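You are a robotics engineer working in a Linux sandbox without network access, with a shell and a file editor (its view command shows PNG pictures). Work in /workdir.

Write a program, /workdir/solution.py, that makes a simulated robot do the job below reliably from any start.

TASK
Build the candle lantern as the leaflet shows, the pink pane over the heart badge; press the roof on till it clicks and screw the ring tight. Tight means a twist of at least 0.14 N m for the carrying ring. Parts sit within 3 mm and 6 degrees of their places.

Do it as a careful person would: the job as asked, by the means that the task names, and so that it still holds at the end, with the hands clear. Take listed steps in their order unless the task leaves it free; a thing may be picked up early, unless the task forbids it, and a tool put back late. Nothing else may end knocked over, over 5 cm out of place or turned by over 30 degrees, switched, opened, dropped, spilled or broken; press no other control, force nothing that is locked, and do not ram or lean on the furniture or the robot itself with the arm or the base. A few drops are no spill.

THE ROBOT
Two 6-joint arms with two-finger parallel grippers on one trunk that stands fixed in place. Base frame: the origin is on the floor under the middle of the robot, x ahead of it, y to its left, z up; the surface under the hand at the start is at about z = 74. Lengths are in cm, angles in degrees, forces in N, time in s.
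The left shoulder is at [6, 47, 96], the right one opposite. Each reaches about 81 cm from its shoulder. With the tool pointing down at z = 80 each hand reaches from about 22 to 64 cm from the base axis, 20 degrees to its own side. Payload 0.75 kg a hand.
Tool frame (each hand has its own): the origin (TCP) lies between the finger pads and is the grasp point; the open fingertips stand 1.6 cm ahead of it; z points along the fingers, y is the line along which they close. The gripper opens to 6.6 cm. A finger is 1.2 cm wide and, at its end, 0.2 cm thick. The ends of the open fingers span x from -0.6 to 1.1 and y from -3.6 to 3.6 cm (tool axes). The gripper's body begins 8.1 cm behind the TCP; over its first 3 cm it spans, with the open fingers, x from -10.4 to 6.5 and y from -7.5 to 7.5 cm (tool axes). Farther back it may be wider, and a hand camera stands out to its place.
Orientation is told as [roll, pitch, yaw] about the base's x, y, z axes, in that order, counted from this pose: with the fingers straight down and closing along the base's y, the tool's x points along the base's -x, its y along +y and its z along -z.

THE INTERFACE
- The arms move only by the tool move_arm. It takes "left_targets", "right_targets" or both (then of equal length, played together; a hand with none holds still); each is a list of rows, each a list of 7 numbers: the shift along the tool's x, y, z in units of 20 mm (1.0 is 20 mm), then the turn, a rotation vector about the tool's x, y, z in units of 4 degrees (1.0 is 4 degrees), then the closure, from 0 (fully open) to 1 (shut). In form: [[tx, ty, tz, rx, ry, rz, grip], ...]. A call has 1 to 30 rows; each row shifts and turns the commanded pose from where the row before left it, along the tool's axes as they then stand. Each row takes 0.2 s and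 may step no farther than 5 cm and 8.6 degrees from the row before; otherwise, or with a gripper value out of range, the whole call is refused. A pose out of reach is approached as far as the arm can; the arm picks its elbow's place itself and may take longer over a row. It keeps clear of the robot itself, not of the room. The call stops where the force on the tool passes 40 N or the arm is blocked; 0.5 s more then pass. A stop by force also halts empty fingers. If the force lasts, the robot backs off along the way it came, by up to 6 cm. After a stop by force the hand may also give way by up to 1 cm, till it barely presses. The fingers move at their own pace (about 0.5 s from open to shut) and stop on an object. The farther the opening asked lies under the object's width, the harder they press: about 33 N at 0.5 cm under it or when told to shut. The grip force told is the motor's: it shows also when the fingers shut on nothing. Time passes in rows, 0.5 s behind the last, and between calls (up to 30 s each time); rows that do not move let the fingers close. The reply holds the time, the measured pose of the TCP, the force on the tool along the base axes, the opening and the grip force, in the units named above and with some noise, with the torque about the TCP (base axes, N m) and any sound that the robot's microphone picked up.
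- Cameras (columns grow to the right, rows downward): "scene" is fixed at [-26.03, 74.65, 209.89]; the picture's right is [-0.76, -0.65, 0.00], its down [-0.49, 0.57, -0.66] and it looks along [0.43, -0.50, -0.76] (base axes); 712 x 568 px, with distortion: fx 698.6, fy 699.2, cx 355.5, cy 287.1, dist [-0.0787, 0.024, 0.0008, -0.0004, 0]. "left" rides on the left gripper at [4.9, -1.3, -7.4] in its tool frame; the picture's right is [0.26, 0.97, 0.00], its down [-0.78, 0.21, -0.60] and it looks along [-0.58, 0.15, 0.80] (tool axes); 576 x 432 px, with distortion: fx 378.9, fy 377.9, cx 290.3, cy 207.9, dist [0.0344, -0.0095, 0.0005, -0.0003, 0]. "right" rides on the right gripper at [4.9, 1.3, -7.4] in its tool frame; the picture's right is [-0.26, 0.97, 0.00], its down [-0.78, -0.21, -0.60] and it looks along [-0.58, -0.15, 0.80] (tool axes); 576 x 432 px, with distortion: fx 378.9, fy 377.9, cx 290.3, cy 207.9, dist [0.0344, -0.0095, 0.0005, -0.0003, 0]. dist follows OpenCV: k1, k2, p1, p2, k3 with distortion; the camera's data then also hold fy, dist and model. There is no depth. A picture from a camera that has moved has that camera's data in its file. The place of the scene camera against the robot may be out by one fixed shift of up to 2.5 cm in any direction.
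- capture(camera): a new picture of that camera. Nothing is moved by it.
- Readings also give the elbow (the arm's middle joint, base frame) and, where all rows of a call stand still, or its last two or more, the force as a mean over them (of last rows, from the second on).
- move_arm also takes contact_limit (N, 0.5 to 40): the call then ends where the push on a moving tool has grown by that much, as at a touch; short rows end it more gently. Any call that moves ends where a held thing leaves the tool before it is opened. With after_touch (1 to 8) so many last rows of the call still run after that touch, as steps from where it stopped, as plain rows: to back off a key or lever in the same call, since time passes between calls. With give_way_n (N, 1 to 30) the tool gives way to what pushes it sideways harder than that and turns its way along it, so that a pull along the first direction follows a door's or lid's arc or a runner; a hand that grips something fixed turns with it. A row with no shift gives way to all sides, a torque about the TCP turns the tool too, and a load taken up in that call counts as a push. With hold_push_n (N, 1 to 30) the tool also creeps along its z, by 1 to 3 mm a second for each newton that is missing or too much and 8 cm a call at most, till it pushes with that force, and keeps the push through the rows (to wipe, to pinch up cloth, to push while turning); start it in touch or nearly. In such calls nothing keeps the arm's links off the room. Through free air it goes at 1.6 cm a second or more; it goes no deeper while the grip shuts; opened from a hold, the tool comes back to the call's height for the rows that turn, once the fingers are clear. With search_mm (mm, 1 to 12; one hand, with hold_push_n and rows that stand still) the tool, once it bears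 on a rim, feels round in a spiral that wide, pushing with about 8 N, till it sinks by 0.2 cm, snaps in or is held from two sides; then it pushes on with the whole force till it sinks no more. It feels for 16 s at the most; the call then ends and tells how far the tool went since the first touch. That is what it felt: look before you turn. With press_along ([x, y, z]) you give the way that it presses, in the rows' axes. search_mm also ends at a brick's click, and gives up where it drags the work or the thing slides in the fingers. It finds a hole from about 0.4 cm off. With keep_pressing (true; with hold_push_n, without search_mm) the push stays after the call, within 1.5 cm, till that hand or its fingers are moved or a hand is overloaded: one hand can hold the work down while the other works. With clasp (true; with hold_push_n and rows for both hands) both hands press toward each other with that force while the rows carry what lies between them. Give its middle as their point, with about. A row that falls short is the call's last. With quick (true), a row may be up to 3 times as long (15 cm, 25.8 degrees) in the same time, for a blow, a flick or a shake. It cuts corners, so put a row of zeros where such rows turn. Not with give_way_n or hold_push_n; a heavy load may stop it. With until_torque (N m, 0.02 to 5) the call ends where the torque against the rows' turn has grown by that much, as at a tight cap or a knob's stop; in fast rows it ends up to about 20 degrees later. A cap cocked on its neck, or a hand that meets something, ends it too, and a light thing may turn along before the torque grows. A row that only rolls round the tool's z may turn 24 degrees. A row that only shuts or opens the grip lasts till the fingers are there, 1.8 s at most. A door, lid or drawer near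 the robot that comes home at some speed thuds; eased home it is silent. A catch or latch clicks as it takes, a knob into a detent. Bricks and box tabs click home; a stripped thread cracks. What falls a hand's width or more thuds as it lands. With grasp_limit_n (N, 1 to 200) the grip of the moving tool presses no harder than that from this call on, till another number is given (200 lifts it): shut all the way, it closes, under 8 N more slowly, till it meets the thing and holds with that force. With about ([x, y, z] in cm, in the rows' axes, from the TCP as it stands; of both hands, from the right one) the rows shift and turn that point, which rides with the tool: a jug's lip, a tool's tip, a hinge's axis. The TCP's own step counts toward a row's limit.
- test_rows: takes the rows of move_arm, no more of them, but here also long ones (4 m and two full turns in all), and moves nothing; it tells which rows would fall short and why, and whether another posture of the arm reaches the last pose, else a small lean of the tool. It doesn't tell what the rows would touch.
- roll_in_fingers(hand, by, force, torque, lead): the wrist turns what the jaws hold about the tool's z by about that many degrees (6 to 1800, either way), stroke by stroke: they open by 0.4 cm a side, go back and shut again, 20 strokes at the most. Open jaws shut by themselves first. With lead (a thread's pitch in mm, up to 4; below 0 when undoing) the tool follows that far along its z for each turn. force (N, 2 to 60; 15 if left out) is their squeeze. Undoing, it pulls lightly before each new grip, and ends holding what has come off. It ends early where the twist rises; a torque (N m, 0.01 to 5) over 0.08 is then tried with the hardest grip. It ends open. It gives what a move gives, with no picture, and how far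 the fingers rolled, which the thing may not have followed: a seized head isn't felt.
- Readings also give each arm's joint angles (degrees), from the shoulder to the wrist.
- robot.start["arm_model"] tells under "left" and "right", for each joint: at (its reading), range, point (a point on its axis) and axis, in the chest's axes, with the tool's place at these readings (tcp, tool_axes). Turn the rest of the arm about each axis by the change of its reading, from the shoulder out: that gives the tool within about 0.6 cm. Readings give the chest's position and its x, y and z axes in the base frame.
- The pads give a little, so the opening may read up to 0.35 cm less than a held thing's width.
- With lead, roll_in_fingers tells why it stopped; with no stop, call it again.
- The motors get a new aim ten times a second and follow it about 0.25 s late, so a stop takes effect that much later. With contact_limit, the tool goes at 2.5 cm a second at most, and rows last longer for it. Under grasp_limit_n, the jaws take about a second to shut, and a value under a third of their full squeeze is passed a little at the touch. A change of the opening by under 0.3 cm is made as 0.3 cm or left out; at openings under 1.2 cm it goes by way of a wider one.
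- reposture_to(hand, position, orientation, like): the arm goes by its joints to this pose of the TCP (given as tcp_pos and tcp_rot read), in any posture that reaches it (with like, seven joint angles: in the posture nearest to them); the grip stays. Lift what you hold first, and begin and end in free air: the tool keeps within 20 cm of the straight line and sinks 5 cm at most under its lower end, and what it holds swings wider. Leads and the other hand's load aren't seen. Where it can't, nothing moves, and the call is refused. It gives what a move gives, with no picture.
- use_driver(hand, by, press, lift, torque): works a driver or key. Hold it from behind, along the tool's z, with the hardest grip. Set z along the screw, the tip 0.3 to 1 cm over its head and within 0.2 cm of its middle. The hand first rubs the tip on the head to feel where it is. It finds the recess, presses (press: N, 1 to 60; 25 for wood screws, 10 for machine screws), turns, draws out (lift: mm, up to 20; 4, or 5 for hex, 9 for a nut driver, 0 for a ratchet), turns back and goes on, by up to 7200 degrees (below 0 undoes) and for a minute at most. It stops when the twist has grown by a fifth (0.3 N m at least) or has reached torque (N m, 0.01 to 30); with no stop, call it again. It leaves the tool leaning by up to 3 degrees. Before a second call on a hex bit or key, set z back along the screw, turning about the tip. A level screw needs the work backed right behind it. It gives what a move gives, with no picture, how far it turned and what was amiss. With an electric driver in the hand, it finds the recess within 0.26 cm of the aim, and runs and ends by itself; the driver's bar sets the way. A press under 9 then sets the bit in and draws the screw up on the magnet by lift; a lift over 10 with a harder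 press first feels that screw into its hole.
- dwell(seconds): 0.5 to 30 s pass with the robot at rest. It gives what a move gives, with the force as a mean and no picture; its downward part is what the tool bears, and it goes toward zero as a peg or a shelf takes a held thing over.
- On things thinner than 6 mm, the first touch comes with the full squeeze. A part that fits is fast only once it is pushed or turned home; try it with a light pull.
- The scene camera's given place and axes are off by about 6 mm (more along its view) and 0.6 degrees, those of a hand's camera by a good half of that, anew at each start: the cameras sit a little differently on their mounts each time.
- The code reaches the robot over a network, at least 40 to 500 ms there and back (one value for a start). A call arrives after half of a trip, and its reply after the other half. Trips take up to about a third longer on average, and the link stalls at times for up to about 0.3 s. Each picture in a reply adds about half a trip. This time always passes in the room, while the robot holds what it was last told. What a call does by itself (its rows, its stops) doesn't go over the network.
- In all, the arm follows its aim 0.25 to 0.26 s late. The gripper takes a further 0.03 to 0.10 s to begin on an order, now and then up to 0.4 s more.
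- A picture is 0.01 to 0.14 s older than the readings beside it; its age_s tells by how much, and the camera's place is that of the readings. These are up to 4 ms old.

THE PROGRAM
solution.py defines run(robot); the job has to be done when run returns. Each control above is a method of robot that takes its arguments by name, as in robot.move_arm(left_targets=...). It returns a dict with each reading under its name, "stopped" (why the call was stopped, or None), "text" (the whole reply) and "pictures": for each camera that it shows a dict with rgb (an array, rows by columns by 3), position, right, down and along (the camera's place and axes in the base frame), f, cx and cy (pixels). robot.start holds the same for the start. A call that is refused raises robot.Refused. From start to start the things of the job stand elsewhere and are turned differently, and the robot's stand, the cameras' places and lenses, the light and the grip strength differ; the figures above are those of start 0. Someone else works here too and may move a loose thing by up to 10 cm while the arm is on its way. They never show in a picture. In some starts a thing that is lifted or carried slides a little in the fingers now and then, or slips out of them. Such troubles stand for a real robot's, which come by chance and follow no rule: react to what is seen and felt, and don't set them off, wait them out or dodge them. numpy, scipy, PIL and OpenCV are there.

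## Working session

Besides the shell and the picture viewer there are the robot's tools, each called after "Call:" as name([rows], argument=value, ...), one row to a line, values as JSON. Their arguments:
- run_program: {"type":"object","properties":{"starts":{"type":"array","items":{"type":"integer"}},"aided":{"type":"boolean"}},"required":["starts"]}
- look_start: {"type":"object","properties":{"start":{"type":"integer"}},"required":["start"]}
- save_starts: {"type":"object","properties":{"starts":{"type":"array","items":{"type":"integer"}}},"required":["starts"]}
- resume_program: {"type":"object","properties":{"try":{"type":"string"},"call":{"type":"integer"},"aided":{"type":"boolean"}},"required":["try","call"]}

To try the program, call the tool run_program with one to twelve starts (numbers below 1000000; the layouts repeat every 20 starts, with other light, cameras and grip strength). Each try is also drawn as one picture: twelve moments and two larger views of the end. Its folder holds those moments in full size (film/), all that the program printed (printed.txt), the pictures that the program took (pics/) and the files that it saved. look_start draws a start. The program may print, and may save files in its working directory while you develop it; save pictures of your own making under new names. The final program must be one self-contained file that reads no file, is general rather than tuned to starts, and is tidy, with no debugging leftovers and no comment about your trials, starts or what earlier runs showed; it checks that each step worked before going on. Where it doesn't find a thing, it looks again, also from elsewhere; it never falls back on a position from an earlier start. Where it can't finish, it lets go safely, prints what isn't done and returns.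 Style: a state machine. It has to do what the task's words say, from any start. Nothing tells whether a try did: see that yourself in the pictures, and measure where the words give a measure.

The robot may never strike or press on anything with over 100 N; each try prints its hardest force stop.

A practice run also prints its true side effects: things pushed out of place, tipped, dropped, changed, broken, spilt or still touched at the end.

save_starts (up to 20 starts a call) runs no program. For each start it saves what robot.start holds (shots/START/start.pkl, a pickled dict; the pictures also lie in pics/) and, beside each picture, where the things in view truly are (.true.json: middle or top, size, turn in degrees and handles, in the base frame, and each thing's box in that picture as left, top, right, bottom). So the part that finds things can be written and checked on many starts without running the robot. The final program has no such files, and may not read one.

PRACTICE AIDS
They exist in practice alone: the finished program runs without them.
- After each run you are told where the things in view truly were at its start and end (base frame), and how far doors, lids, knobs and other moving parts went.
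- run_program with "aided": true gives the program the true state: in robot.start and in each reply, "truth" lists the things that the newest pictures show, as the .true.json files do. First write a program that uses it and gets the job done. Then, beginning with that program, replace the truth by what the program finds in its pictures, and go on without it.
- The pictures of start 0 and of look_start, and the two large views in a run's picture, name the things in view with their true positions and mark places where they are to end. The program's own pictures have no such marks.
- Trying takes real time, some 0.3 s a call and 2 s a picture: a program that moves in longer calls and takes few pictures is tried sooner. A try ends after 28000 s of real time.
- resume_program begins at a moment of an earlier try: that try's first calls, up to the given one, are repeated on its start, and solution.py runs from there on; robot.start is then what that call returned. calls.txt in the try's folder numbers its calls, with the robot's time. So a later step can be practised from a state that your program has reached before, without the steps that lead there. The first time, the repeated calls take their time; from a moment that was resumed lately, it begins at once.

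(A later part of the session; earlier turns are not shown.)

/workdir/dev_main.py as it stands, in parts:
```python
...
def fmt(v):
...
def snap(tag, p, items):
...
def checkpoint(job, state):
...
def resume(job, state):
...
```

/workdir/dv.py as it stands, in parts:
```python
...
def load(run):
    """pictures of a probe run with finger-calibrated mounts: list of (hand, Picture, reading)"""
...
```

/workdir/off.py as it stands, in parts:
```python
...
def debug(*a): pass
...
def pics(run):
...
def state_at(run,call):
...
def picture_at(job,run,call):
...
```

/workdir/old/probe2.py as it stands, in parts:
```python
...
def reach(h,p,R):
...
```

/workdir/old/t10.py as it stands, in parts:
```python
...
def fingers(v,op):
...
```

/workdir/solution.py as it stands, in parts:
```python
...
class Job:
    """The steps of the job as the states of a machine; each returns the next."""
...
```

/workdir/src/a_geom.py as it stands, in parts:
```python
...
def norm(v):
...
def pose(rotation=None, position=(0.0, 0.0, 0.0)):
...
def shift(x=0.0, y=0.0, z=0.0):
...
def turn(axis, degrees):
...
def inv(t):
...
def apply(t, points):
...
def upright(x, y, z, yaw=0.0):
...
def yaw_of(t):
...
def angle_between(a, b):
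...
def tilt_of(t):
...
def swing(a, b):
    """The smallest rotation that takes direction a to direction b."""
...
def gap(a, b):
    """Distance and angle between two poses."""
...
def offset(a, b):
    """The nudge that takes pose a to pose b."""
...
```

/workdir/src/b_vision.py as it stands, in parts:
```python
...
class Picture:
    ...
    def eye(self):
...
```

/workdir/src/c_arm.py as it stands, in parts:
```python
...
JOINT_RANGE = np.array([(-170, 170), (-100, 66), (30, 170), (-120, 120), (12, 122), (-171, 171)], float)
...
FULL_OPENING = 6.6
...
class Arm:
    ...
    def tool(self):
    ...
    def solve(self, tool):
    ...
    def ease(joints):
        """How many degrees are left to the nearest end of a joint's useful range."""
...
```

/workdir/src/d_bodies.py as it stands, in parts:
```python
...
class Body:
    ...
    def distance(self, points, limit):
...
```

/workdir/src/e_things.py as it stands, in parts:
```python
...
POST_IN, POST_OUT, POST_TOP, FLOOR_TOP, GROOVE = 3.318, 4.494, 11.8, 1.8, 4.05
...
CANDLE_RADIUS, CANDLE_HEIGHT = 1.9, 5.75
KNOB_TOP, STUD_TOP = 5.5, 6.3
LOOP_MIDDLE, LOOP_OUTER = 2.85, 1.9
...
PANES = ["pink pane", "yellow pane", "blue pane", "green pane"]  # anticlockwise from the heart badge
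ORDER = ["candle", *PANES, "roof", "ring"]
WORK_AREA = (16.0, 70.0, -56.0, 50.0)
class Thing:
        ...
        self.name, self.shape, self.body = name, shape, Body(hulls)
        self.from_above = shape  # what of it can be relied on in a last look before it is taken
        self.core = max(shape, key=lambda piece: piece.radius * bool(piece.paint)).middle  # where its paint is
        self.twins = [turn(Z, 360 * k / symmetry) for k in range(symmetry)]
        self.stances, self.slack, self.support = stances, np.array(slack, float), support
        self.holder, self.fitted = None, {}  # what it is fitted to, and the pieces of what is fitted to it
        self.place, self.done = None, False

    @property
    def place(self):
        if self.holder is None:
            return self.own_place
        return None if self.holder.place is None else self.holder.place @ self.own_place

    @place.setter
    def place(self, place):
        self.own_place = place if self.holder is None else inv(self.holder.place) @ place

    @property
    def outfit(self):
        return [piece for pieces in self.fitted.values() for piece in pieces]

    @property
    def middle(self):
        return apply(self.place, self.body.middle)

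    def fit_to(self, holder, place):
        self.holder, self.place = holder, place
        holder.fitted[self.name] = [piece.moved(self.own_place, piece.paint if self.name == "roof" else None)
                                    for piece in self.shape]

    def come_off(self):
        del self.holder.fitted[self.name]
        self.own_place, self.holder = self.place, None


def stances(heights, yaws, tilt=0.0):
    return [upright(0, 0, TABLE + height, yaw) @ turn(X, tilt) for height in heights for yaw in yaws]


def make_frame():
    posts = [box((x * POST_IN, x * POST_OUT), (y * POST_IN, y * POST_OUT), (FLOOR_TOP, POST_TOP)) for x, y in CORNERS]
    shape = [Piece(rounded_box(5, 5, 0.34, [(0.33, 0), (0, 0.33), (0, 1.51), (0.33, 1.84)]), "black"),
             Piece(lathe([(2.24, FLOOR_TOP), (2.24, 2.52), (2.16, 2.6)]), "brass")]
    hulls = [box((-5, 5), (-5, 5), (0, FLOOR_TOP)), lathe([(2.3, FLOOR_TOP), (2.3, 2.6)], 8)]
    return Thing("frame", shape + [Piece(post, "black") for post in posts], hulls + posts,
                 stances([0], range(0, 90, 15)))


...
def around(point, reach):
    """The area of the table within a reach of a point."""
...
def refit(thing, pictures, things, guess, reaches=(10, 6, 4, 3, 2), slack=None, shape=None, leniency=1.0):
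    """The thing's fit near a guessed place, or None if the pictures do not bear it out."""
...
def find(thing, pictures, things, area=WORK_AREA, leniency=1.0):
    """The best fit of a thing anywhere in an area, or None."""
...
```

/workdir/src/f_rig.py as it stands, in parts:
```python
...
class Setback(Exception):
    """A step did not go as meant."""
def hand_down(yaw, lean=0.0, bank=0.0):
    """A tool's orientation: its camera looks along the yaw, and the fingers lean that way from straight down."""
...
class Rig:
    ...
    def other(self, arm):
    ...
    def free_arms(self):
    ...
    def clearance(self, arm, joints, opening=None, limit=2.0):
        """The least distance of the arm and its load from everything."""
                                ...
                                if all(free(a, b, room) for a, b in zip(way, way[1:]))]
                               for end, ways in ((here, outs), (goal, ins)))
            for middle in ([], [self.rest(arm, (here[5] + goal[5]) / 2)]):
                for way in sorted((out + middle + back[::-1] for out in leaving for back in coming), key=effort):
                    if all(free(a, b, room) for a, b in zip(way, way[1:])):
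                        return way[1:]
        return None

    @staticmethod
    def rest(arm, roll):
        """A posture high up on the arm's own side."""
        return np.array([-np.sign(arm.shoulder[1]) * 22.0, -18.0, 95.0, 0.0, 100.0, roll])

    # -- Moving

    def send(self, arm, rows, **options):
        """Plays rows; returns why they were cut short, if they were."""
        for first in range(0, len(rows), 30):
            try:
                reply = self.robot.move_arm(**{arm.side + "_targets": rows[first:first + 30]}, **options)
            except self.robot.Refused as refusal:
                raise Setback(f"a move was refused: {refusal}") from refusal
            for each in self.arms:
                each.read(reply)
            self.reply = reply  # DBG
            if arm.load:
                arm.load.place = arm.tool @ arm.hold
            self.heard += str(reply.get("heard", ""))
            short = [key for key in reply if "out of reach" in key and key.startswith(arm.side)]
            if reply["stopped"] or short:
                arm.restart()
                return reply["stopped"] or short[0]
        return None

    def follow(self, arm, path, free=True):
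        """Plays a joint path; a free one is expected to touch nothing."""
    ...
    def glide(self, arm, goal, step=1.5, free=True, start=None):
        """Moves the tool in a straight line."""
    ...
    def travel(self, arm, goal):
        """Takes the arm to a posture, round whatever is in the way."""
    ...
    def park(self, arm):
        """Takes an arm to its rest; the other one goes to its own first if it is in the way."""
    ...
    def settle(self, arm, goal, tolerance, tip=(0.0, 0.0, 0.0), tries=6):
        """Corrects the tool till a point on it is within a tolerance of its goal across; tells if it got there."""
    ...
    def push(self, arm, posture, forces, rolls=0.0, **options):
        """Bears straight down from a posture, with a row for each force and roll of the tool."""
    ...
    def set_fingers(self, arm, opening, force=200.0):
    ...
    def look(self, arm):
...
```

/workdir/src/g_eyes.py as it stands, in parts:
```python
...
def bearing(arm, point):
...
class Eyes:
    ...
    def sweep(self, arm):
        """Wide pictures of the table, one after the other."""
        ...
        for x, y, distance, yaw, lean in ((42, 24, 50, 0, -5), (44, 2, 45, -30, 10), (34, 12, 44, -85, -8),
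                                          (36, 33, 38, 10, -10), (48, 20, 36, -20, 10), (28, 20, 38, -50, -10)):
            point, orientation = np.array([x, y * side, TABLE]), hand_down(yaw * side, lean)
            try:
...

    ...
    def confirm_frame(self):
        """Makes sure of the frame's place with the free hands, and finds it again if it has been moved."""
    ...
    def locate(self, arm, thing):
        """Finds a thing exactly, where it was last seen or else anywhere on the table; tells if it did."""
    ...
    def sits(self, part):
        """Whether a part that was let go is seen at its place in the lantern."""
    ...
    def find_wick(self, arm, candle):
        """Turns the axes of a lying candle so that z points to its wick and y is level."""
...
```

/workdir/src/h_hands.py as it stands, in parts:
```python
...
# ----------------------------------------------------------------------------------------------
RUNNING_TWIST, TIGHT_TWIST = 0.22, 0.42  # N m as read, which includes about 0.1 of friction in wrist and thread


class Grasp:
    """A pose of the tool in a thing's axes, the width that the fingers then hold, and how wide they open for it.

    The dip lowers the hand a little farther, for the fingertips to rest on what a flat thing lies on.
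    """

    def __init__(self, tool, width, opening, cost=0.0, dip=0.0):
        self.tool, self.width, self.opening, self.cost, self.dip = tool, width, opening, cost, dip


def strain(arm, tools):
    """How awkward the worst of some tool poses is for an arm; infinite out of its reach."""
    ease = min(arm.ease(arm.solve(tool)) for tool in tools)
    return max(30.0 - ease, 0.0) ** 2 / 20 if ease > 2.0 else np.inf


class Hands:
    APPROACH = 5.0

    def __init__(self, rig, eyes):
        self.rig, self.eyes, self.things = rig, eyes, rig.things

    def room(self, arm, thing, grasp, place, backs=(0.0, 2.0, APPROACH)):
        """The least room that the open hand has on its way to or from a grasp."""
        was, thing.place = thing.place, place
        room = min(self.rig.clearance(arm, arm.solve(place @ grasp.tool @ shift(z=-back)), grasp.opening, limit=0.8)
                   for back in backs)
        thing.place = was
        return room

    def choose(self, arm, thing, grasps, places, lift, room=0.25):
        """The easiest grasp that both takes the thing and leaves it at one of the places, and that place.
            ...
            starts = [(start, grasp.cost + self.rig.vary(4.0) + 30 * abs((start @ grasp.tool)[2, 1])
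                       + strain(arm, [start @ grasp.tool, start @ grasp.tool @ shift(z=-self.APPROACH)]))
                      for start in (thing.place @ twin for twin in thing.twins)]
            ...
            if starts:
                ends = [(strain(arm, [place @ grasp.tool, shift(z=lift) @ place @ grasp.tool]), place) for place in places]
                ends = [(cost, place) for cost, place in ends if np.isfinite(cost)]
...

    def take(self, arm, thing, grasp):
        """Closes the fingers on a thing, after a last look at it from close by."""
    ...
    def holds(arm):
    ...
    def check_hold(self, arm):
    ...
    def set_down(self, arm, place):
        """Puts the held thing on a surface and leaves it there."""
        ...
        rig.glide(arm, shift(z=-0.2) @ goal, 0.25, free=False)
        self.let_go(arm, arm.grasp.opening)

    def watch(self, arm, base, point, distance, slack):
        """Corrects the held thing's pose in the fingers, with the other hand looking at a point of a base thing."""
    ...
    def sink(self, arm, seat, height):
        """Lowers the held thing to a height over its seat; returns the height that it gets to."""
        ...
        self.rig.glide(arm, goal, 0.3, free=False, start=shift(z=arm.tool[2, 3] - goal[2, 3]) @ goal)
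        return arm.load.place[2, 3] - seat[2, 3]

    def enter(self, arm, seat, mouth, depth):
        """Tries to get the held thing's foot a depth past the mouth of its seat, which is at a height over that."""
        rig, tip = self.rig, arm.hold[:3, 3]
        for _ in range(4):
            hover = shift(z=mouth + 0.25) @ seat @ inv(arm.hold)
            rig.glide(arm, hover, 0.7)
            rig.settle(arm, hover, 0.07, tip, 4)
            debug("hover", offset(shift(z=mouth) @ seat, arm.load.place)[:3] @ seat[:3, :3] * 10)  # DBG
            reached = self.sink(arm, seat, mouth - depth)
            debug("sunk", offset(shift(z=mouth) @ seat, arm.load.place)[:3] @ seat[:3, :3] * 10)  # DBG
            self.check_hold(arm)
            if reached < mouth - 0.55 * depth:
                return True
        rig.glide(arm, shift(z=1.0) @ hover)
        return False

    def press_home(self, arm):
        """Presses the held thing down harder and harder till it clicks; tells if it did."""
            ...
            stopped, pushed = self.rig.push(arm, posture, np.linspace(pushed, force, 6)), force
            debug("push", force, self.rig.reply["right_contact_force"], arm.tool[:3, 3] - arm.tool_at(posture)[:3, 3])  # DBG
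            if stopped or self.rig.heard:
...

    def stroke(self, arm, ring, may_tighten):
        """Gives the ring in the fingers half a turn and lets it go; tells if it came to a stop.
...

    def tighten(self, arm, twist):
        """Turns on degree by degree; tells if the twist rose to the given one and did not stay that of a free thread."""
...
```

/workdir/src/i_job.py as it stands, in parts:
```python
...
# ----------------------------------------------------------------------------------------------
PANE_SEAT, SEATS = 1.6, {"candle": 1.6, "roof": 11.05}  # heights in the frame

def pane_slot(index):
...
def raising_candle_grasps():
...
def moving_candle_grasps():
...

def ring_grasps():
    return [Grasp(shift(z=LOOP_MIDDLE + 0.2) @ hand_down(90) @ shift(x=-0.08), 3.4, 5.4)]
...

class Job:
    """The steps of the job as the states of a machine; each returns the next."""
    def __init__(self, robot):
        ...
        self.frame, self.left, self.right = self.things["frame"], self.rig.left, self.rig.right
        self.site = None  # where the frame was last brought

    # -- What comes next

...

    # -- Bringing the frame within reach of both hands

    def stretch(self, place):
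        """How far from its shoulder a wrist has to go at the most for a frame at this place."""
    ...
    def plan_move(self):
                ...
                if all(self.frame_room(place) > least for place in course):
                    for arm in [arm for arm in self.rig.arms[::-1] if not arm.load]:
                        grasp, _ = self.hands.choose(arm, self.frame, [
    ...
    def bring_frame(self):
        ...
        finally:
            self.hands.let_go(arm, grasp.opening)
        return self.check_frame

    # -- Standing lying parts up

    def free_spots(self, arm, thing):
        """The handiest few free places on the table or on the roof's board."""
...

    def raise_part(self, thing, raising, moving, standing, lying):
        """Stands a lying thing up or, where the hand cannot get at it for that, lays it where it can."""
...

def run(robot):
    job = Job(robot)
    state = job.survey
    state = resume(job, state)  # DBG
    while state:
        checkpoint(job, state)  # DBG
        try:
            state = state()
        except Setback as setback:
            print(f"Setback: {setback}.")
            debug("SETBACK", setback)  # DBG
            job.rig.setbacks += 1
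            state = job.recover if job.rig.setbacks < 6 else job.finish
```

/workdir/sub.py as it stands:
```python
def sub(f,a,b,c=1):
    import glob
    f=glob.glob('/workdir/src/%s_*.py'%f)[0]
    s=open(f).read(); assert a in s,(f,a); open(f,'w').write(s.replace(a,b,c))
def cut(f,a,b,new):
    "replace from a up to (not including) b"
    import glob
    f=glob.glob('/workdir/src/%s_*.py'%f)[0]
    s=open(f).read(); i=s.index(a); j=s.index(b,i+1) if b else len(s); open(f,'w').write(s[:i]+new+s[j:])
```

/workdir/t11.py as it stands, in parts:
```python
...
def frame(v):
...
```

```bash
cd /workdir && python - <<'E'
from sub import *
sub('g','''(36, 33, 38, 10, -10), (48, 20, 36, -20, 10), (28, 20, 38, -50, -10)):''','''(36, 33, 38, 10, -10), (22, 30, 36, -100, -15), (22, 26, 34, 100, -15),
                                          (48, 20, 36, -20, 10)):''')
cut('h','RUNNING_TWIST, TIGHT','def strain(','''RUNNING_TWIST, TIGHT_TWIST = 0.22, 0.42  # N m as read, which includes about 0.1 of friction in wrist and thread
LEAST_THREAD = 700.0  # a ring that stops after fewer degrees is cocked


class Grasp:
    """A pose of the tool in a thing's axes, the width that the fingers then hold, and how wide they open for it.

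    The hand comes in from the approach's distance. With a dip, the fingertips may come to rest on what
    a flat thing lies on, up to that much above the pose.
    """

    def __init__(self, tool, width, opening, cost=0.0, dip=0.0, approach=5.0):
        self.tool, self.width, self.opening = tool, width, opening
        self.cost, self.dip, self.approach = cost, dip, approach

    def at(self, place, back=0.0):
        """The tool's pose for a thing at a place, some share of the approach short of it."""
        return shift(z=self.dip) @ place @ self.tool @ shift(z=-back * self.approach)


''')
cut('h','class Hands:','    def choose(','''class Hands:
    def __init__(self, rig, eyes):
        self.rig, self.eyes, self.things = rig, eyes, rig.things
        self.screwed = 0.0  # degrees that the ring has been turned on its thread

    def room(self, arm, thing, grasp, place, backs=(0.0, 0.4, 1.0)):
        """The least room that the open hand has on its way to or from a grasp."""
        was, thing.place = thing.place, place
        room = min(self.rig.clearance(arm, arm.solve(grasp.at(place, back)), grasp.opening, limit=0.8)
                   for back in backs)
        thing.place = was
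        return room

''')
sub('h','''strain(arm, [start @ grasp.tool, start @ grasp.tool @ shift(z=-self.APPROACH)]))''','''strain(arm, [grasp.at(start), grasp.at(start, 1.0)]))''')
sub('h','''ends = [(strain(arm, [place @ grasp.tool, shift(z=lift) @ place @ grasp.tool]), place) for place in places]''','''ends = [(strain(arm, [grasp.at(place, 0.6), shift(z=lift) @ grasp.at(place)]), place) for place in places]''')
cut('h','    def take(self','    @staticmethod\n    def holds','''    def reach(self, arm, thing, grasp):
        """Brings the open fingers round a thing, after a last look at it from close by; returns where it was seen."""
        rig = self.rig
        rig.set_fingers(arm, grasp.opening)
        rig.travel(arm, arm.solve(grasp.at(thing.place, 1.0)))
        picture, plumb = rig.look(arm), np.abs(thing.place[2, :3]) > 0.8
        slack = np.concatenate([np.where(plumb, 0.02, 0.2), np.where(plumb, 1.5, 0.05 if thing.name in PANES else 0.5)])
        fit = refit(thing, [picture], self.things, thing.place, (14, 10, 6, 4), slack, thing.from_above,
                    0.8 if thing.name == "ring" else 0.55)
        snap("take", picture, [(thing, fit.place if fit else thing.place)])  # DBG
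        debug("last look", thing.name, fit and (fit.support, fit.matched, offset(thing.place, fit.place) * [10, 10, 10, 57, 57, 57]))  # DBG
        if fit is None:
            raise Setback(f"the {thing.name} is no longer where it was")
        goal = fit.place @ grasp.tool
        over = shift(z=0.55 if grasp.dip else 0.0) @ goal
        rig.glide(arm, over @ shift(z=-2.0))
        rig.glide(arm, over, 0.7)
        rig.settle(arm, over, 0.08 if grasp.dip else 0.12, tries=3)
        if grasp.dip:
            rig.glide(arm, goal, 0.2, free=False)
        return fit.place

    def grip(self, arm, thing, grasp):
        """Shuts the fingers and makes sure that they have what they were meant to."""
        self.rig.set_fingers(arm, 0.0)
        debug("closed", arm.opening, grasp.width)  # DBG
        if not -0.45 < arm.opening - grasp.width < 0.35 or arm.opening < 0.08:
            self.let_go(arm, grasp)
            raise Setback(f"the fingers missed the {thing.name}")

    def take(self, arm, thing, grasp):
        place = self.reach(arm, thing, grasp)
        self.grip(arm, thing, grasp)
        debug("took", offset(place @ grasp.tool, arm.tool) * [10, 10, 10, 57, 57, 57])  # DBG
        held, across = inv(place) @ arm.tool, grasp.tool[:3, 1]
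        held = pose(swing(held[:3, 1], across) @ held[:3, :3],
                    held[:3, 3] - across * (across @ (held[:3, 3] - grasp.tool[:3, 3])))
        arm.load, arm.hold, arm.grasp, arm.origin = thing, inv(held), grasp, place
        thing.place = arm.tool @ arm.hold

    def let_go(self, arm, grasp):
        arm.load = None
        self.rig.set_fingers(arm, grasp.opening)
        self.rig.glide(arm, shift(z=grasp.dip) @ arm.tool @ shift(z=-grasp.approach))

    def lift(self, arm, height):
        """Raises the held thing; returns by how much the hand falls short, as it does under a weight."""
        goal = shift(z=height) @ arm.tool
        self.rig.glide(arm, goal, 1.0)
        self.check_hold(arm)
        debug("lifted", (goal[2, 3] - arm.tool[2, 3]) * 10)  # DBG
        return goal[2, 3] - arm.tool[2, 3]

    def draw_out(self, arm):
        """Raises the held thing till it is clear of everything."""
        for _ in range(5):
            if self.rig.clearance(arm, arm.joints) > 0.2:
                break
            self.lift(arm, 2.5)

''')
sub('h','''        self.let_go(arm, arm.grasp.opening)

    def watch''','''        self.let_go(arm, arm.grasp)

    def watch''')
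cut('h','    def enter(self','    def press_home','''    def enter(self, arm, seat, mouth, depth):
        """Tries to get the held thing's foot a depth past the mouth of its seat, which is at a height over that."""
        hover = shift(z=mouth + 0.25) @ seat @ inv(arm.hold)
        self.rig.glide(arm, hover, 0.7)
        self.rig.settle(arm, hover, 0.07, arm.hold[:3, 3], 4)
        debug("hover", offset(shift(z=mouth) @ seat, arm.load.place)[:3] @ seat[:3, :3] * 10)  # DBG
        entered = (self.sink(arm, seat, mouth - 0.45) < mouth - 0.18
                   and self.sink(arm, seat, mouth - depth) < mouth - 0.6 * depth)
        debug("sunk", offset(shift(z=mouth) @ seat, arm.load.place)[:3] @ seat[:3, :3] * 10, entered)  # DBG
        self.check_hold(arm)
        if not entered:
            self.rig.glide(arm, hover, 0.7, free=False)
        return entered

''')
sub('h','''        return arm.load.place[2, 3] - seat[2, 3]
''','''        debug("sink", height, arm.load.place[2, 3] - seat[2, 3])  # DBG
        return arm.load.place[2, 3] - seat[2, 3]
''')
sub('h','''self.rig.reply["right_contact_force"], ''','')
sub('f','''            self.reply = reply  # DBG
''','')
cut('h','    def stroke(self','    def tighten(','''    def stroke(self, arm, ring):
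        """Gives the ring in the fingers half a turn and lets it go; tells if it came to be tight.

        The hand bears down all the while, which keeps the lantern from tipping or turning along.
        """
        rig, start, posture = self.rig, arm.tool, arm.joints
        sweep, stuck, cocked = min(180.0, JOINT_RANGE[5, 1] - 6.0 - posture[5]), False, False
        while not stuck and arm.joints[5] - posture[5] < sweep - 9.0:
            done = arm.joints[5] - posture[5]
            rig.push(arm, posture, (3.0, 6.0, 9.0), done + 3.0)
            stopped = arm.twist < RUNNING_TWIST and rig.push(
                arm, posture, 9.0, np.linspace(done + 6.0, sweep, int((sweep - done) / 6.0)), until_torque=0.12)
            debug("stroke", arm.joints[5] - posture[5], arm.twist, arm.opening, (arm.tool[:3, 3] - start[:3, 3]) * 10, self.screwed)  # DBG
            if stopped or arm.twist > RUNNING_TWIST:
                cocked = self.screwed < LEAST_THREAD
                stuck = self.tighten(arm, RUNNING_TWIST + 0.08 if cocked else TIGHT_TWIST)
        if stuck and cocked:
            rig.push(arm, arm.joints, 5.0, -np.linspace(0.0, min(120.0, arm.joints[5] - JOINT_RANGE[5, 0]), 20))
        turned, before, after = arm.joints[5] - posture[5], start[:2, 3], arm.tool[:2, 3]
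        axis, spin = ring.place[:2, 3] + after - before, (arm.tool @ inv(start))[:2, :2]
        if turned > 120.0:
            axis = np.linalg.solve(np.eye(2) - spin, after - spin @ before)
        ring.place = upright(*axis, ring.place[2, 3], yaw_of(ring.place) + yaw_of(arm.tool @ inv(start)))
        self.screwed += turned
        rig.push(arm, arm.joints, (6.0, 3.0, 0.0))
        rig.set_fingers(arm, 5.4)
        return stuck and not cocked

''')
# ---------------- job
cut('i','def ring_grasps():','class Job:','''def tip_grasps(tool, width, opening, cost):
    """Grasps that hold a point of a flat thing with the very tips of the fingers."""
    return [Grasp(tool @ shift(-0.34, 0.0, -0.95), width, opening, cost + 25 * dip, dip) for dip in (0.35, 0.6)]


def ring_grasps():
    """From the top where the ring stands; else at a slant to the loop, across it or with one finger inside it."""
    loop = shift(z=LOOP_MIDDLE)
    grasps = [Grasp(loop @ shift(z=0.2) @ hand_down(90) @ shift(x=-0.08), 3.4, 5.4, approach=3.5)]
    for slant, way, turned in itertools.product((50, 60, 68, 76, 84, 92), (1, -1), (0, -16, 16, -32, 32)):
        hand, cost = hand_down(90, way * slant), abs(slant - 78) / 3 + abs(turned) / 4
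        grasps += tip_grasps(loop @ turn(Y, turned) @ hand, 3.55, 5.2, cost)
        if slant > 70 and abs(turned) != 16:
            for side in (1, -1):
                grasps += tip_grasps(loop @ turn(Y, turned) @ shift(x=1.6 * side) @ hand, 0.55, 1.8, cost + 30)
    return grasps


def moving_ring_grasps():
    """Grasps square to the loop: across it any way that the collar allows, or from the collar's foot to its top."""
    flat, grasps = shift(z=LOOP_MIDDLE) @ turn(X, -90), []
    for lean, yaw in itertools.product((0, -12, 12, -25, 25), (90, 270)):
        for turned in (0, -25, 25, -45, 45):
            grasps += tip_grasps(flat @ turn(Z, turned) @ hand_down(yaw, lean), 3.55, 5.2, abs(lean) / 5 + abs(turned) / 10)
        grasps += tip_grasps(shift(z=-0.48) @ flat @ hand_down(yaw + 90, lean), 4.6, 6.0, abs(lean) / 5 + 10)
    return grasps


def screwing_grasp():
    """The fingers flat on both faces of the loop, with their tips in its hole."""
    return Grasp(shift(z=3.6) @ hand_down(0), 0.42, 5.4, approach=3.4)


''')
cut('i','''    @property
    def part(self):''','    # -- Bringing the frame','''    @property
    def part(self):
        return next((self.things[name] for name in ORDER if not self.things[name].done), None)

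    @property
    def carrier(self):
        return next((arm for arm in self.rig.arms if arm.load), None)

    def survey(self):
        self.eyes.survey()
        return self.pick_step

    def check_frame(self):
        self.eyes.confirm_frame()
        return self.pick_step

    def pick_step(self):
        part = self.part
        if part is None:
            return self.finish
        if part.holder:
            return self.check_part
        if self.stretch(self.frame.place) > 57.0 and (self.site is None or gap(self.site, self.frame.place)[0] > 2.5):
            return self.bring_frame
        if self.carrier is None:
            return self.fetch_part
        return self.fit_pane if part.name in PANES else getattr(self, "fit_" + part.name)

    def recover(self):
        """Gets the hands clear after a setback."""
        for arm in self.rig.arms:
            if arm.load and not self.hands.holds(arm):
                arm.load = None
            if arm.load:
                self.hands.draw_out(arm)
            elif arm.opening < 2.0:
                self.rig.set_fingers(arm, 2.0)
        for arm in self.rig.arms:
            self.rig.park(arm)
        return self.survey if self.eyes.table_edge is None else self.check_frame

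    def finish(self):
        """Puts back what a hand still holds, takes both hands away and tells what is not done."""
        for arm in self.rig.arms:
            try:
                if arm.load and self.hands.holds(arm):
                    self.hands.draw_out(arm)
                    self.hands.set_down(arm, arm.origin)
                arm.load = None
                self.rig.set_fingers(arm, max(arm.opening, 2.0))
                self.rig.park(arm)
            except Setback as setback:
                print(f"The {arm.side} hand is not clear: {setback}.")
        missing = [name for name in ORDER if not self.things[name].done]
        print(f"Not done: the {', the '.join(missing)}." if missing else "The lantern is built.")
        return None

''')
sub('i','for arm in [arm for arm in self.rig.arms[::-1] if not arm.load]:','for arm in self.rig.free_arms[::-1]:')
sub('i','self.hands.let_go(arm, grasp.opening)\n        return self.check_frame','self.hands.let_go(arm, grasp)\n        return self.check_frame')
sub('i','    # -- Standing lying parts up','    # -- Parts that lie where the hand cannot use them')
cut('i','    def raise_part(','def run(robot):','''    def lay_elsewhere(self, thing, grasps, targets, lift, moving, lying):
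        """Lays a thing where one of some grasps can take it from to one of some targets."""
        arm, hands, found, beds = self.right, self.hands, thing.place, []
        for spot in self.free_spots(arm, thing):
            thing.place = spot @ lying
            if len(beds) < 10 and hands.choose(arm, thing, grasps, targets, lift, 0.03)[0]:
                beds.append(spot @ lying)
        thing.place = found
        grasp, place = hands.choose(arm, thing, moving, beds, 3.0, 0.03)
        if grasp is None:
            raise Setback(f"the {thing.name} lies where the hand cannot take it")
        hands.move(arm, thing, grasp, place)
        return self.fetch_part

    def raise_candle(self):
        arm, candle, grasps = self.right, self.part, raising_candle_grasps()
        self.eyes.find_wick(arm, candle)
        stands = self.free_spots(arm, candle)
        grasp, place = self.hands.choose(arm, candle, grasps, stands, 3.0, 0.03)
        if grasp is None:
            lying = shift(z=CANDLE_RADIUS) @ turn(Y, 90) @ shift(z=-CANDLE_HEIGHT / 2)
            return self.lay_elsewhere(candle, grasps[1::4], stands, 3.0, moving_candle_grasps(), lying)
        self.hands.move(arm, candle, grasp, place)
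        return self.fetch_part

    def shift_ring(self):
        ring, lying = self.part, shift(z=0.74) @ turn(X, 102) @ shift(z=-2.3)
        grasps = [grasp for grasp in ring_grasps() if grasp.cost < 17.0]
        return self.lay_elsewhere(ring, grasps, self.seats(ring)[::2], 2.0, moving_ring_grasps(), lying)

    # -- The parts

    def seats(self, part):
        """The places at which a part sits right in the frame."""
        if part.name == "ring":
            return [self.things["roof"].place @ upright(0, 0, KNOB_TOP, yaw) for yaw in range(0, 360, 15)]
        seat = pane_slot(PANES.index(part.name)) if part.name in PANES else shift(z=SEATS[part.name])
        return [self.frame.place @ seat @ twin for twin in part.twins[::6 if part.name == "candle" else 1]]

    @staticmethod
    def mouth(part):
        """How high over its seat a part is clear of the lantern."""
        return {"candle": POST_TOP - SEATS["candle"], "roof": 1.5, "ring": 0.8}.get(part.name, POST_TOP - PANE_SEAT)

    def arms_for(self, part):
        """The free arms, first the one on whose side the part lies."""
        return self.rig.free_arms[::1 if part.name in PANES else -1]

    def fetch_part(self):
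        part, rig, hands = self.part, self.rig, self.hands
        grasps = {"candle": candle_grasps, "roof": roof_grasps, "ring": ring_grasps}.get(part.name, pane_grasps)()
        for arm in self.arms_for(part):
            rig.park(rig.other(arm))
            rig.set_fingers(arm, FULL_OPENING)
            if not self.eyes.locate(arm, part):
                raise Setback(f"the {part.name} is not to be found")
            if part.name == "candle":
                if abs(part.place[2, 2]) < 0.9:
                    return self.raise_candle
                part.place = upright(*part.middle[:2], part.middle[2] - CANDLE_HEIGHT / 2)
            grasp, _ = hands.choose(arm, part, grasps, self.seats(part), self.mouth(part) + 1.0,
                                    0.03 if part.name == "ring" else 0.25)
            if grasp:
                hands.take(arm, part, grasp)
                if hands.lift(arm, 3.5) > 0.55 and part.name in PANES:
                    hands.sink(arm, arm.origin, 0.0)
                    hands.let_go(arm, grasp)
                    raise Setback(f"the {part.name} sticks in its rack")
                return self.pick_step
            if part.name == "ring":
                return self.shift_ring
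        raise Setback(f"the {part.name} is out of reach")

    def hover(self, arm):
        """Brings the held part over the most convenient of its seats, and returns that."""
        height, hold = self.mouth(arm.load) + 1.2, inv(arm.hold)
        seats = sorted(self.seats(arm.load), key=lambda seat: strain(arm, [seat @ hold, shift(z=height) @ seat @ hold]))
        for seat in seats[:6]:
            posture = arm.solve(shift(z=height) @ seat @ hold)
            if arm.ease(posture) > 0.0 and self.rig.clearance(arm, posture) > 0.3:
                self.rig.travel(arm, posture)
                self.hands.check_hold(arm)
                return seat
        raise Setback(f"the {arm.load.name} cannot be brought to its place")

    def insert(self, arm, seat, mouth, depth, watch):
        """Feels for the mouth of the held part's seat, measuring the part anew now and then; returns the aim that hit."""
        for round_, steps in enumerate(FEELING_STEPS):
            if round_:
                self.hands.lift(arm, 1.0)
                watch()
            for step in steps:
                if self.hands.enter(arm, seat @ shift(*step), mouth, depth):
                    debug("INSERTED", arm.load.name, round_, np.array(step) * 10)  # DBG
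                    return seat @ shift(*step)
        raise Setback(f"the {arm.load.name} does not go into its place")

    def leave(self, arm, seat):
        part, arm.load = arm.load, None
        part.fit_to(self.frame, seat)
        self.hands.let_go(arm, arm.grasp)
        self.rig.park(arm)
        return self.check_part

    def fit_candle(self):
        arm, hands = self.carrier, self.hands
        seat, slack = self.hover(arm), (0.4, 0.4, 0.5, 3.0, 3.0, 1.0)
        hands.watch(arm, self.frame, apply(seat, 8.0 * Z), 28, slack)
        self.rig.glide(arm, shift(z=self.mouth(arm.load)) @ seat @ inv(arm.hold))
        self.rig.glide(arm, shift(z=2.2) @ seat @ inv(arm.hold), 1.0)
        aim = self.insert(arm, seat, 1.0, 1.1, lambda: hands.watch(arm, self.frame, apply(seat, 3.0 * Z), 28, slack))
        if hands.sink(arm, aim, -0.5) > 0.4:
            raise Setback("the candle does not go down into its holder")
        return self.leave(arm, seat)

    def fit_pane(self):
        arm, hands = self.carrier, self.hands
        seat = self.hover(arm)
        watch = functools.partial(hands.watch, arm, self.frame, apply(seat, 9.0 * Z), 26, (0.4, 0.2, 0.4, 1.0, 4.0, 1.0))
        watch()
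        aim = self.insert(arm, seat, self.mouth(arm.load), 1.0, watch)
        self.rig.glide(arm, shift(z=1.0) @ aim @ inv(arm.hold), 0.8, free=False)
        if hands.sink(arm, aim, -0.4) > 1.2:
            raise Setback(f"the {arm.load.name} sticks in its grooves")
        return self.leave(arm, seat)

    def fit_roof(self):
        arm, hands = self.carrier, self.hands
        seat = self.hover(arm)
        watch = functools.partial(hands.watch, arm, self.frame, apply(seat, -Z), 28, (0.4, 0.4, 0.4, 4.0, 4.0, 4.0))
        watch()
        self.insert(arm, seat, 0.75, 0.8, watch)
        if not hands.press_home(arm):
            raise Setback("the roof does not click")
        return self.leave(arm, seat)

    def fit_ring(self):
        arm, hands = self.carrier, self.hands
        seat = self.hover(arm)
        watch = functools.partial(hands.watch, arm, self.things["roof"], seat[:3, 3], 22, (0.4, 0.4, 0.4, 8.0, 5.0, 5.0))
        watch()
        self.insert(arm, seat, 0.8, 0.65, watch)
        hands.screwed = 0.0
        return self.leave(arm, seat)

    def screw_ring(self):
        rig, hands, ring, grasp = self.rig, self.hands, self.part, screwing_grasp()
        arm = min(rig.arms, key=lambda arm: norm(ring.middle - arm.shoulder) - 6.0 * (arm is self.right))

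        def wound_back():
            return min((ring.place @ twin for twin in ring.twins),
                       key=lambda place: abs(arm.solve(grasp.at(place))[5] + 75.0))

        rig.park(rig.other(arm))
        seat = ring.place = wound_back()
        try:
            ring.place = hands.reach(arm, ring, grasp)
            for _ in range(14):
                hands.grip(arm, ring, grasp)
                self.tight = hands.stroke(arm, ring)
                if self.tight:
                    break
                goal = grasp.at(wound_back())
                rig.follow(arm, arm.sweep(arm.joints, arm.solve(goal)))
                rig.settle(arm, goal, 0.12, tries=2)
        finally:
            ring.place = upright(*seat[:3, 3], yaw_of(ring.place))
        hands.let_go(arm, grasp)
        rig.park(arm)
        if not self.tight:
            raise Setback("the ring does not get tight")
        return self.check_part

    def check_part(self):
        """Looks whether a part that was let go is in its place; the roof has told that by its click."""
        part, seat = self.part, self.part.place
        if part.name != "roof" and not self.eyes.sits(part):
            part.come_off()
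            part.place, self.tight = None, False
            if not self.eyes.locate(self.arms_for(part)[0], part):
                part.fit_to(self.frame, seat)
            raise Setback(f"the {part.name} is not seen in its place")
        if part.name == "ring" and not self.tight:
            return self.screw_ring
        part.done, self.rig.setbacks = True, 0
        return self.pick_step


''')
cut('i','def run(robot):',None,'''def run(robot):
    job = Job(robot)
    state = job.survey
    state = resume(job, state)  # DBG
    while state:
        checkpoint(job, state)  # DBG
        try:
            state = state()
        except Setback as setback:
            print(f"Setback: {setback}.")
            debug("SETBACK", setback)  # DBG
            job.rig.setbacks += 1
            state = job.recover if job.rig.setbacks < 7 else job.finish
''')
sub('i','''        self.site = None  # where the frame was last brought
''','''        self.site = None  # where the frame was last brought
        self.moves, self.tight = 0, False  # how often the present part was put elsewhere; whether the ring is tight
''')
sub('i','''        hands.move(arm, thing, grasp, place)
        return self.fetch_part
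''','''        return self.move_part(arm, grasp, place)
''')
sub('i','''        self.hands.move(arm, candle, grasp, place)
        return self.fetch_part
''','''        return self.move_part(arm, grasp, place)
''')
sub('i','''    def lay_elsewhere(''','''    def move_part(self, arm, grasp, place):
        self.moves += 1
        if self.moves > 8:
            raise Setback(f"the {self.part.name} does not stay as it is put")
        self.hands.take(arm, self.part, grasp)
        try:
            self.hands.lift(arm, 5.0)
            self.hands.set_down(arm, place)
        except Setback:
            if arm.load:
                self.hands.set_down(arm, arm.origin)
            raise
        return self.fetch_part

    def lay_elsewhere(''')
sub('i','part.done, self.rig.setbacks = True, 0','part.done, self.rig.setbacks, self.moves = True, 0, 0')
sub('i','''PANE_SEAT, SEATS =''','''FEELING_STEPS = [[(0.0, 0.0), (0.11, 0.0), (-0.11, 0.0)], [(0.0, 0.0), (0.0, 0.13), (0.0, -0.13)],
                 [(0.11, 0.13), (-0.11, -0.13), (0.11, -0.13), (-0.11, 0.13)]]  # rounds of shifts from a seat
PANE_SEAT, SEATS =''')
E
cat > p3.py <<'E'
from off import *
for run,call in [('23',285),('24',271),('25',386),('25',416),('27',375),('28',330),('29',383),('30',302),('31',268),('32',447)]:
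    r='022_start'+run; job=state_at(r,call); ring=job.things['ring']
    cs=[c for c in pics(r) if c<=call][-2:]
    ps=[picture_at(job,r,c) for c in cs]
    b=job.things['roof board']
    fit = (refit(b, ps, job.things, b.place, (14, 10, 6, 4), (0.5, 0.5, 0.1, 0.3, 0.3, 3), leniency=1.9) or find(b, ps, job.things, around(b.middle, 10.0), 1.9))
    if fit: b.place=fit.place
    ring.place=find(ring,ps,job.things,WORK_AREA).place
    job.left.joints=job.rig.rest(job.left,0.)
    t=time.time()
    g,p=job.hands.choose(job.right,ring,ring_grasps(),job.seats(ring),1.8,0.03)
    if g:
        a=job.right; print(run,fmt(ring.place),'cost %.1f dip %.2f w%.1f'%(g.cost,g.dip,g.width),'alpha %.0f'%angle_between(-g.tool[:3,2],Z),'turned %.0f'%(90-angle_between(g.tool[:3,1],Z)),'lean %.0f'%(180-tilt_of(g.at(ring.place))),'close %.2f'%g.at(ring.place)[2,1],fmt(a.solve(g.at(ring.place))),fmt(a.solve(g.at(p))),'%.1fs'%(time.time()-t))
    else: print(run,fmt(ring.place),'none','%.1fs'%(time.time()-t))
E
python p3.py
```

```text
23 <45.97 -10.49 76.59 y174.3 t124.1> none 0.0s
24 <34.88 -34.93 74.89 y-135.7 t95.6> none 0.2s
25 <36.03 -32.09 74.97 y8.5 t79.8> cost 12.1 dip 0.35 w3.5 alpha 68 turned 0 lean 13 close -0.10 [39.9 23.5 123.0 -24.2 35.0 -47.7] [81.1 35.8 84.1 -73.8 75.6 113.8] 0.6s
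25 <36.08 -31.99 74.55 y-160.5 t80.5> cost 17.4 dip 0.35 w3.5 alpha 78 turned -32 lean 15 close -0.19 [30.1 30.2 110.5 0.4 52.7 132.8] [82.3 36.2 92.9 -88.3 74.1 -23.0] 0.6s
27 <33.76 -20.51 76.46 y-93.5 t121.9> cost 13.4 dip 0.35 w3.5 alpha 92 turned 0 lean 30 close -0.05 [62.1 26.6 125.5 -59.3 35.1 121.9] [36.1 44.9 87.7 93.6 89.3 47.7] 0.6s
28 <19.73 -26.55 74.31 y156.4 t86.8> none 1.1s
29 <41.24 -35.57 76.80 y-101.8 t122.8> cost 17.0 dip 0.60 w3.5 alpha 84 turned 0 lean 42 close 0.25 [-1.5 44.3 93.5 33.0 74.9 12.7] [34.7 38.5 91.6 94.1 75.0 -129.8] 0.5s
30 <41.55 -39.08 76.30 y-147.4 t98.7> cost 39.4 dip 0.35 w0.6 alpha 76 turned 0 lean 33 close -0.40 [25.6 38.9 95.4 -14.2 74.7 111.0] [35.7 31.3 100.3 85.5 72.5 48.3] 1.0s
31 <45.59 -23.22 76.45 y-28.8 t111.0> cost 23.7 dip 0.60 w3.5 alpha 78 turned 32 lean 37 close -0.05 [11.6 37.5 102.8 54.3 51.5 -127.6] [80.5 39.4 85.6 -82.6 75.0 -86.7] 0.7s
32 <42.74 -36.56 76.18 y63.8 t114.3> cost 14.8 dip 0.35 w3.5 alpha 84 turned -16 lean 31 close -0.00 [0.8 41.5 93.6 25.0 69.0 -140.5] [39.7 35.6 100.5 91.9 79.8 63.0] 0.4s
```

```bash
cd /workdir && cat > p3.py <<'E'
from off import *
for run,call in [('23',285),('24',271),('28',330),('30',302)]:
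    r='022_start'+run; job=state_at(r,call); ring=job.things['ring']
    cs=[c for c in pics(r) if c<=call][-2:]
    ps=[picture_at(job,r,c) for c in cs]
    b=job.things['roof board']
    fit = (refit(b, ps, job.things, b.place, (14, 10, 6, 4), (0.5, 0.5, 0.1, 0.3, 0.3, 3), leniency=1.9) or find(b, ps, job.things, around(b.middle, 10.0), 1.9))
    if fit: b.place=fit.place
    ring.place=find(ring,ps,job.things,WORK_AREA).place
    job.left.joints=job.rig.rest(job.left,0.)
    a=job.right
    print(run,fmt(job.frame.place),fmt(ring.place),fmt(ring.place[:3,2]), 'bearing',bearing(a,ring.middle), fmt(a.shoulder))
    for slant in (50,60,68,76,84,92,100):
        row=[]
        for way in (1,-1):
          for tw in ring.twins:
            g=tip_grasps(shift(z=LOOP_MIDDLE)@hand_down(90,way*slant),3.55,5.2,0)[1]
            T=g.at(ring.place@tw)
            if T[2,2]<-.3:
                j=a.solve(T); row.append('lean %2.0f e%4.0f %s room %.2f endE %.0f'%(180-tilt_of(T),a.ease(j),fmt(j[3:]),job.hands.room(a,ring,g,ring.place@tw),max(a.ease(a.solve(g.at(s))) for s in job.seats(ring))))
        print('  ',slant,' | '.join(row))
E
python p3.py
```

```text
23 <31.69 0.37 74.00 y173.4 t0.0> <45.97 -10.49 76.59 y174.3 t124.1> [0.1 0.8 -0.6] bearing 43.64987703680697 [6.0 -47.0 96.0]
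   50 
   60 lean 64 e -22 [-38.4 136.2 -38.3] room -2.66 endE 38 | lean 64 e -21 [-38.8 136.5 141.2] room -1.48 endE 38
   68 lean 56 e -20 [-32.7 131.4 -35.3] room -1.43 endE 36 | lean 56 e -20 [-33.0 131.7 144.2] room -1.24 endE 36
   76 lean 48 e -19 [-27.6 126.3 -33.1] room -1.93 endE 33 | lean 48 e -19 [-27.9 126.5 146.4] room -1.91 endE 33
   84 lean 40 e -19 [-22.9 121.0 -31.6] room -1.30 endE 26 | lean 40 e -19 [-23.2 121.2 148.0] room -1.10 endE 26
   92 lean 32 e -19 [-18.6 115.4 -30.8] room -0.54 endE 19 | lean 32 e -19 [-18.7 115.6 148.9] room -0.42 endE 19
   100 lean 24 e -19 [-14.3 109.7 -30.4] room -0.43 endE 15 | lean 24 e -19 [-14.4 109.9 149.2] room -0.46 endE 14
24 <33.36 -1.48 74.00 y161.6 t0.0> <34.88 -34.93 74.89 y-135.7 t95.6> [-0.9 0.5 -0.1] bearing 26.152419718718036 [6.0 -47.0 96.0]
   50 lean 48 e   9 [-111.3 49.0 26.6] room -5.06 endE 41 | lean 48 e   8 [-112.0 48.7 -154.5] room -2.02 endE 41
   60 lean 39 e  -0 [-120.5 37.2 24.3] room -3.25 endE 43 | lean 39 e  -1 [-121.0 36.5 -157.0] room -0.74 endE 42
   68 lean 32 e  -8 [-128.1 26.5 23.1] room -2.07 endE 37 | lean 32 e  -9 [-128.5 25.6 -158.3] room -0.38 endE 37
   76 lean 26 e -18 [-138.2 15.0 25.2] room -0.83 endE 33 | lean 26 e -19 [-138.6 14.1 -156.1] room -0.36 endE 32
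   84 lean 21 e -60 [180.3 4.3 59.8] room -0.31 endE 27 | lean 21 e -51 [170.7 3.6 -111.9] room -0.31 endE 26
   92 lean 17 e  -2 [63.9 9.9 170.6] room -0.25 endE 23 | lean 17 e  -1 [60.8 10.5 -7.4] room -0.26 endE 23
   100 lean 17 e  -8 [51.3 20.6 178.7] room -0.26 endE 20 | lean 17 e   9 [50.0 21.2 -0.9] room -0.26 endE 19
28 <29.56 1.46 74.00 y-17.9 t0.0> <19.73 -26.55 74.31 y156.4 t86.8> [-0.1 1.0 0.1] bearing 59.39203923459131 [6.0 -47.0 96.0]
   50 lean 46 e  29 [-34.5 63.6 28.1] room -7.40 endE 40 | lean 46 e  19 [-34.5 63.4 -151.6] room -7.36 endE 39
   60 lean 39 e  35 [-40.1 53.1 32.6] room -7.26 endE 38 | lean 39 e  24 [-40.2 52.8 -147.0] room -7.38 endE 38
   68 lean 35 e  33 [-46.7 44.8 38.1] room -6.95 endE 36 | lean 35 e  30 [-47.2 44.4 -141.3] room -6.82 endE 36
   76 lean 32 e  25 [-56.8 36.8 46.7] room -6.33 endE 32 | lean 32 e  24 [-57.6 36.4 -132.4] room -6.25 endE 31
   84 lean 30 e  18 [-72.5 30.1 60.6] room -5.83 endE 24 | lean 30 e  18 [-74.2 29.7 -117.8] room -5.82 endE 24
   92 lean 31 e  14 [-96.5 26.3 82.1] room -5.99 endE 19 | lean 31 e  14 [-99.1 26.3 -95.5] room -6.03 endE 18
   100 lean 33 e  -5 [-125.4 28.1 107.6] room -6.48 endE 15 | lean 33 e  -8 [-128.3 28.9 -70.0] room -6.58 endE 14
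30 <33.42 -3.03 74.00 y-18.3 t0.0> <41.55 -39.08 76.30 y-147.4 t98.7> [-0.1 1.0 -0.2] bearing 16.139357576142416 [6.0 -47.0 96.0]
   50 lean 54 e  16 [-31.5 87.9 -58.8] room -1.31 endE 40 | lean 54 e  16 [-31.9 88.0 120.6] room -0.58 endE 40
   60 lean 45 e  19 [-25.2 83.1 -62.2] room -0.57 endE 40 | lean 45 e  20 [-25.6 83.2 117.3] room -0.56 endE 41
   68 lean 39 e  22 [-19.8 79.5 -65.5] room -0.58 endE 36 | lean 39 e  23 [-20.2 79.5 114.0] room -0.57 endE 36
   76 lean 33 e  24 [-14.1 76.2 -69.3] room -0.59 endE 33 | lean 33 e  25 [-14.5 76.1 110.1] room -0.59 endE 33
   84 lean 28 e  26 [-8.0 73.2 -73.7] room -0.57 endE 29 | lean 28 e  27 [-8.4 73.1 105.7] room -0.58 endE 29
   92 lean 25 e  28 [-1.6 70.7 -78.7] room -0.53 endE 25 | lean 25 e  28 [-2.0 70.6 100.7] room -0.53 endE 24
   100 lean 24 e  29 [5.2 68.8 -84.2] room -0.47 endE 20 | lean 24 e  29 [4.8 68.7 95.1] room -0.47 endE 20
```

```bash
cd /workdir && python - <<'E'
from sub import *
cut('i','def tip_grasps(','def screwing_grasp','''def tip_grasps(tool, width, opening, cost):
    """Grasps that hold a point of a flat thing with the very tips of the fingers."""
    return [Grasp(tool @ shift(-0.32, 0.0, -0.95), width, opening, cost + 40 * dip, dip) for dip in (0.3, 0.55)]


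def ring_grasps():
    """From the top where the ring stands; else from its flat side, across the loop or with a finger inside it."""
    loop = shift(z=LOOP_MIDDLE)
    grasps = [Grasp(loop @ shift(z=0.2) @ hand_down(90) @ shift(x=-0.08), 3.4, 5.4, approach=3.5)]
    for slant, way in itertools.product((56, 67, 78, 90, 102, 113, 124), (1, -1)):
        hand, cost = hand_down(90, way * slant), abs(slant - 90) / 4
        for turned in (0, -16, 16, -32, 32):
            grasps += tip_grasps(loop @ turn(Y, turned) @ hand, 3.55, 5.0, cost + abs(turned) / 4)
        for turned, bank in itertools.product(range(-210, 31, 40), (0, -20, 20)):
            if 60 < slant < 120:
                grasps += tip_grasps(loop @ turn(Y, turned) @ shift(x=1.6) @ turn(Z, bank) @ hand, 0.6, 1.8,
                                     cost + abs(bank) / 3 + PINCH)
    return grasps


''')
sub('i','FEELING_STEPS =','PINCH = 15\nFEELING_STEPS =')
cut('i','    def shift_ring(self):','    # -- The parts','''    def shift_ring(self):
        ring, grasps, lying = self.part, ring_grasps(), shift(z=0.74) @ turn(X, 102) @ shift(z=-2.3)
        surest = sorted(grasps, key=lambda grasp: grasp.cost)[:30]
        return self.lay_elsewhere(ring, surest, self.seats(ring)[::2], 2.0, grasps, lying)

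''')
E
cat > p3.py <<'E'
from off import *
def desc(job,g,p):
    a=job.right; ring=job.things['ring']
    return 'cost %.1f dip %.2f w%.1f'%(g.cost,g.dip,g.width),'alpha %.0f'%angle_between(-g.tool[:3,2],Z),'pt',fmt(apply(g.tool,(.32,0,.95))),'lean %.0f'%(180-tilt_of(g.at(ring.place))),'close %.2f'%g.at(ring.place)[2,1],fmt(a.solve(g.at(ring.place))[2:]),fmt(a.solve(g.at(p))[2:])
import os
for run,call in [('23',285),('24',271),('25',386),('25',416),('27',375),('28',330),('29',383),('30',302),('31',268),('32',447)]:
    r='022_start'+run; job=state_at(r,call); ring=job.things['ring']
    cs=[c for c in pics(r) if c<=call][-2:]
    ps=[picture_at(job,r,c) for c in cs]
    b=job.things['roof board']
    fit = (refit(b, ps, job.things, b.place, (14, 10, 6, 4), (0.5, 0.5, 0.1, 0.3, 0.3, 3), leniency=1.9) or find(b, ps, job.things, around(b.middle, 10.0), 1.9))
    if fit: b.place=fit.place
    ring.place=find(ring,ps,job.things,WORK_AREA).place
    job.left.joints=job.rig.rest(job.left,0.)
    t=time.time()
    g,p=job.hands.choose(job.right,ring,ring_grasps(),job.seats(ring),1.8,0.03)
    if not g:
        print(run,'no direct %.1fs'%(time.time()-t))
        got=[]; job.move_part=lambda *a: got.extend(a)
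        try: job.shift_ring(); _,g,p=got
        except Setback as e: print(e)
    if g: print(run,*desc(job,g,p),'%.1fs'%(time.time()-t))
E
python p3.py
```

```text
23 no direct 0.5s
23 cost 20.5 dip 0.30 w3.5 alpha 124 pt [0 0 2.9] lean 2 close -0.04 [54.7 -1.1 69.2 146.4] [99.3 -28.1 55.0 -49.2] 1.3s
24 cost 46.7 dip 0.55 w0.6 alpha 91 pt [1.4 0 2.1] lean 8 close -0.13 [132.2 -12.2 31.8 44.5] [89.0 93.6 89.9 21.1] 1.2s
25 cost 17.8 dip 0.30 w3.5 alpha 67 pt [0 0 2.8] lean 14 close -0.10 [122.6 -25.3 35.8 -46.3] [84.0 -72.9 75.1 113.2] 1.3s
25 cost 23.0 dip 0.30 w3.5 alpha 80 pt [0 0 2.9] lean 13 close 0.19 [110.7 2.1 51.2 -48.3] [90.2 84.1 77.4 -97.4] 1.4s
27 cost 12.0 dip 0.30 w3.5 alpha 90 pt [0 0 2.9] lean 32 close -0.05 [125.9 -62.9 36.1 126.2] [87.8 92.0 88.0 48.5] 1.3s
28 no direct 2.0s
the ring lies where the hand cannot take it
29 cost 27.0 dip 0.30 w0.6 alpha 90 pt [1.4 0 2.1] lean 37 close -0.05 [102.4 32.3 66.1 41.0] [87.0 98.7 79.7 -102.5] 1.4s
30 cost 33.7 dip 0.30 w0.6 alpha 87 pt [-1.6 0 3.1] lean 13 close -0.04 [114.6 -14.0 46.4 123.1] [89.9 85.6 88.6 56.5] 1.6s
31 cost 33.0 dip 0.55 w3.5 alpha 80 pt [0 0 2.9] lean 35 close -0.05 [103.0 52.3 50.1 -125.5] [86.9 -85.0 75.0 -84.7] 1.7s
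32 cost 12.0 dip 0.30 w3.5 alpha 90 pt [0 0 2.8] lean 25 close 0.12 [95.9 21.5 63.6 26.1] [90.8 -91.7 90.6 134.6] 1.5s
```

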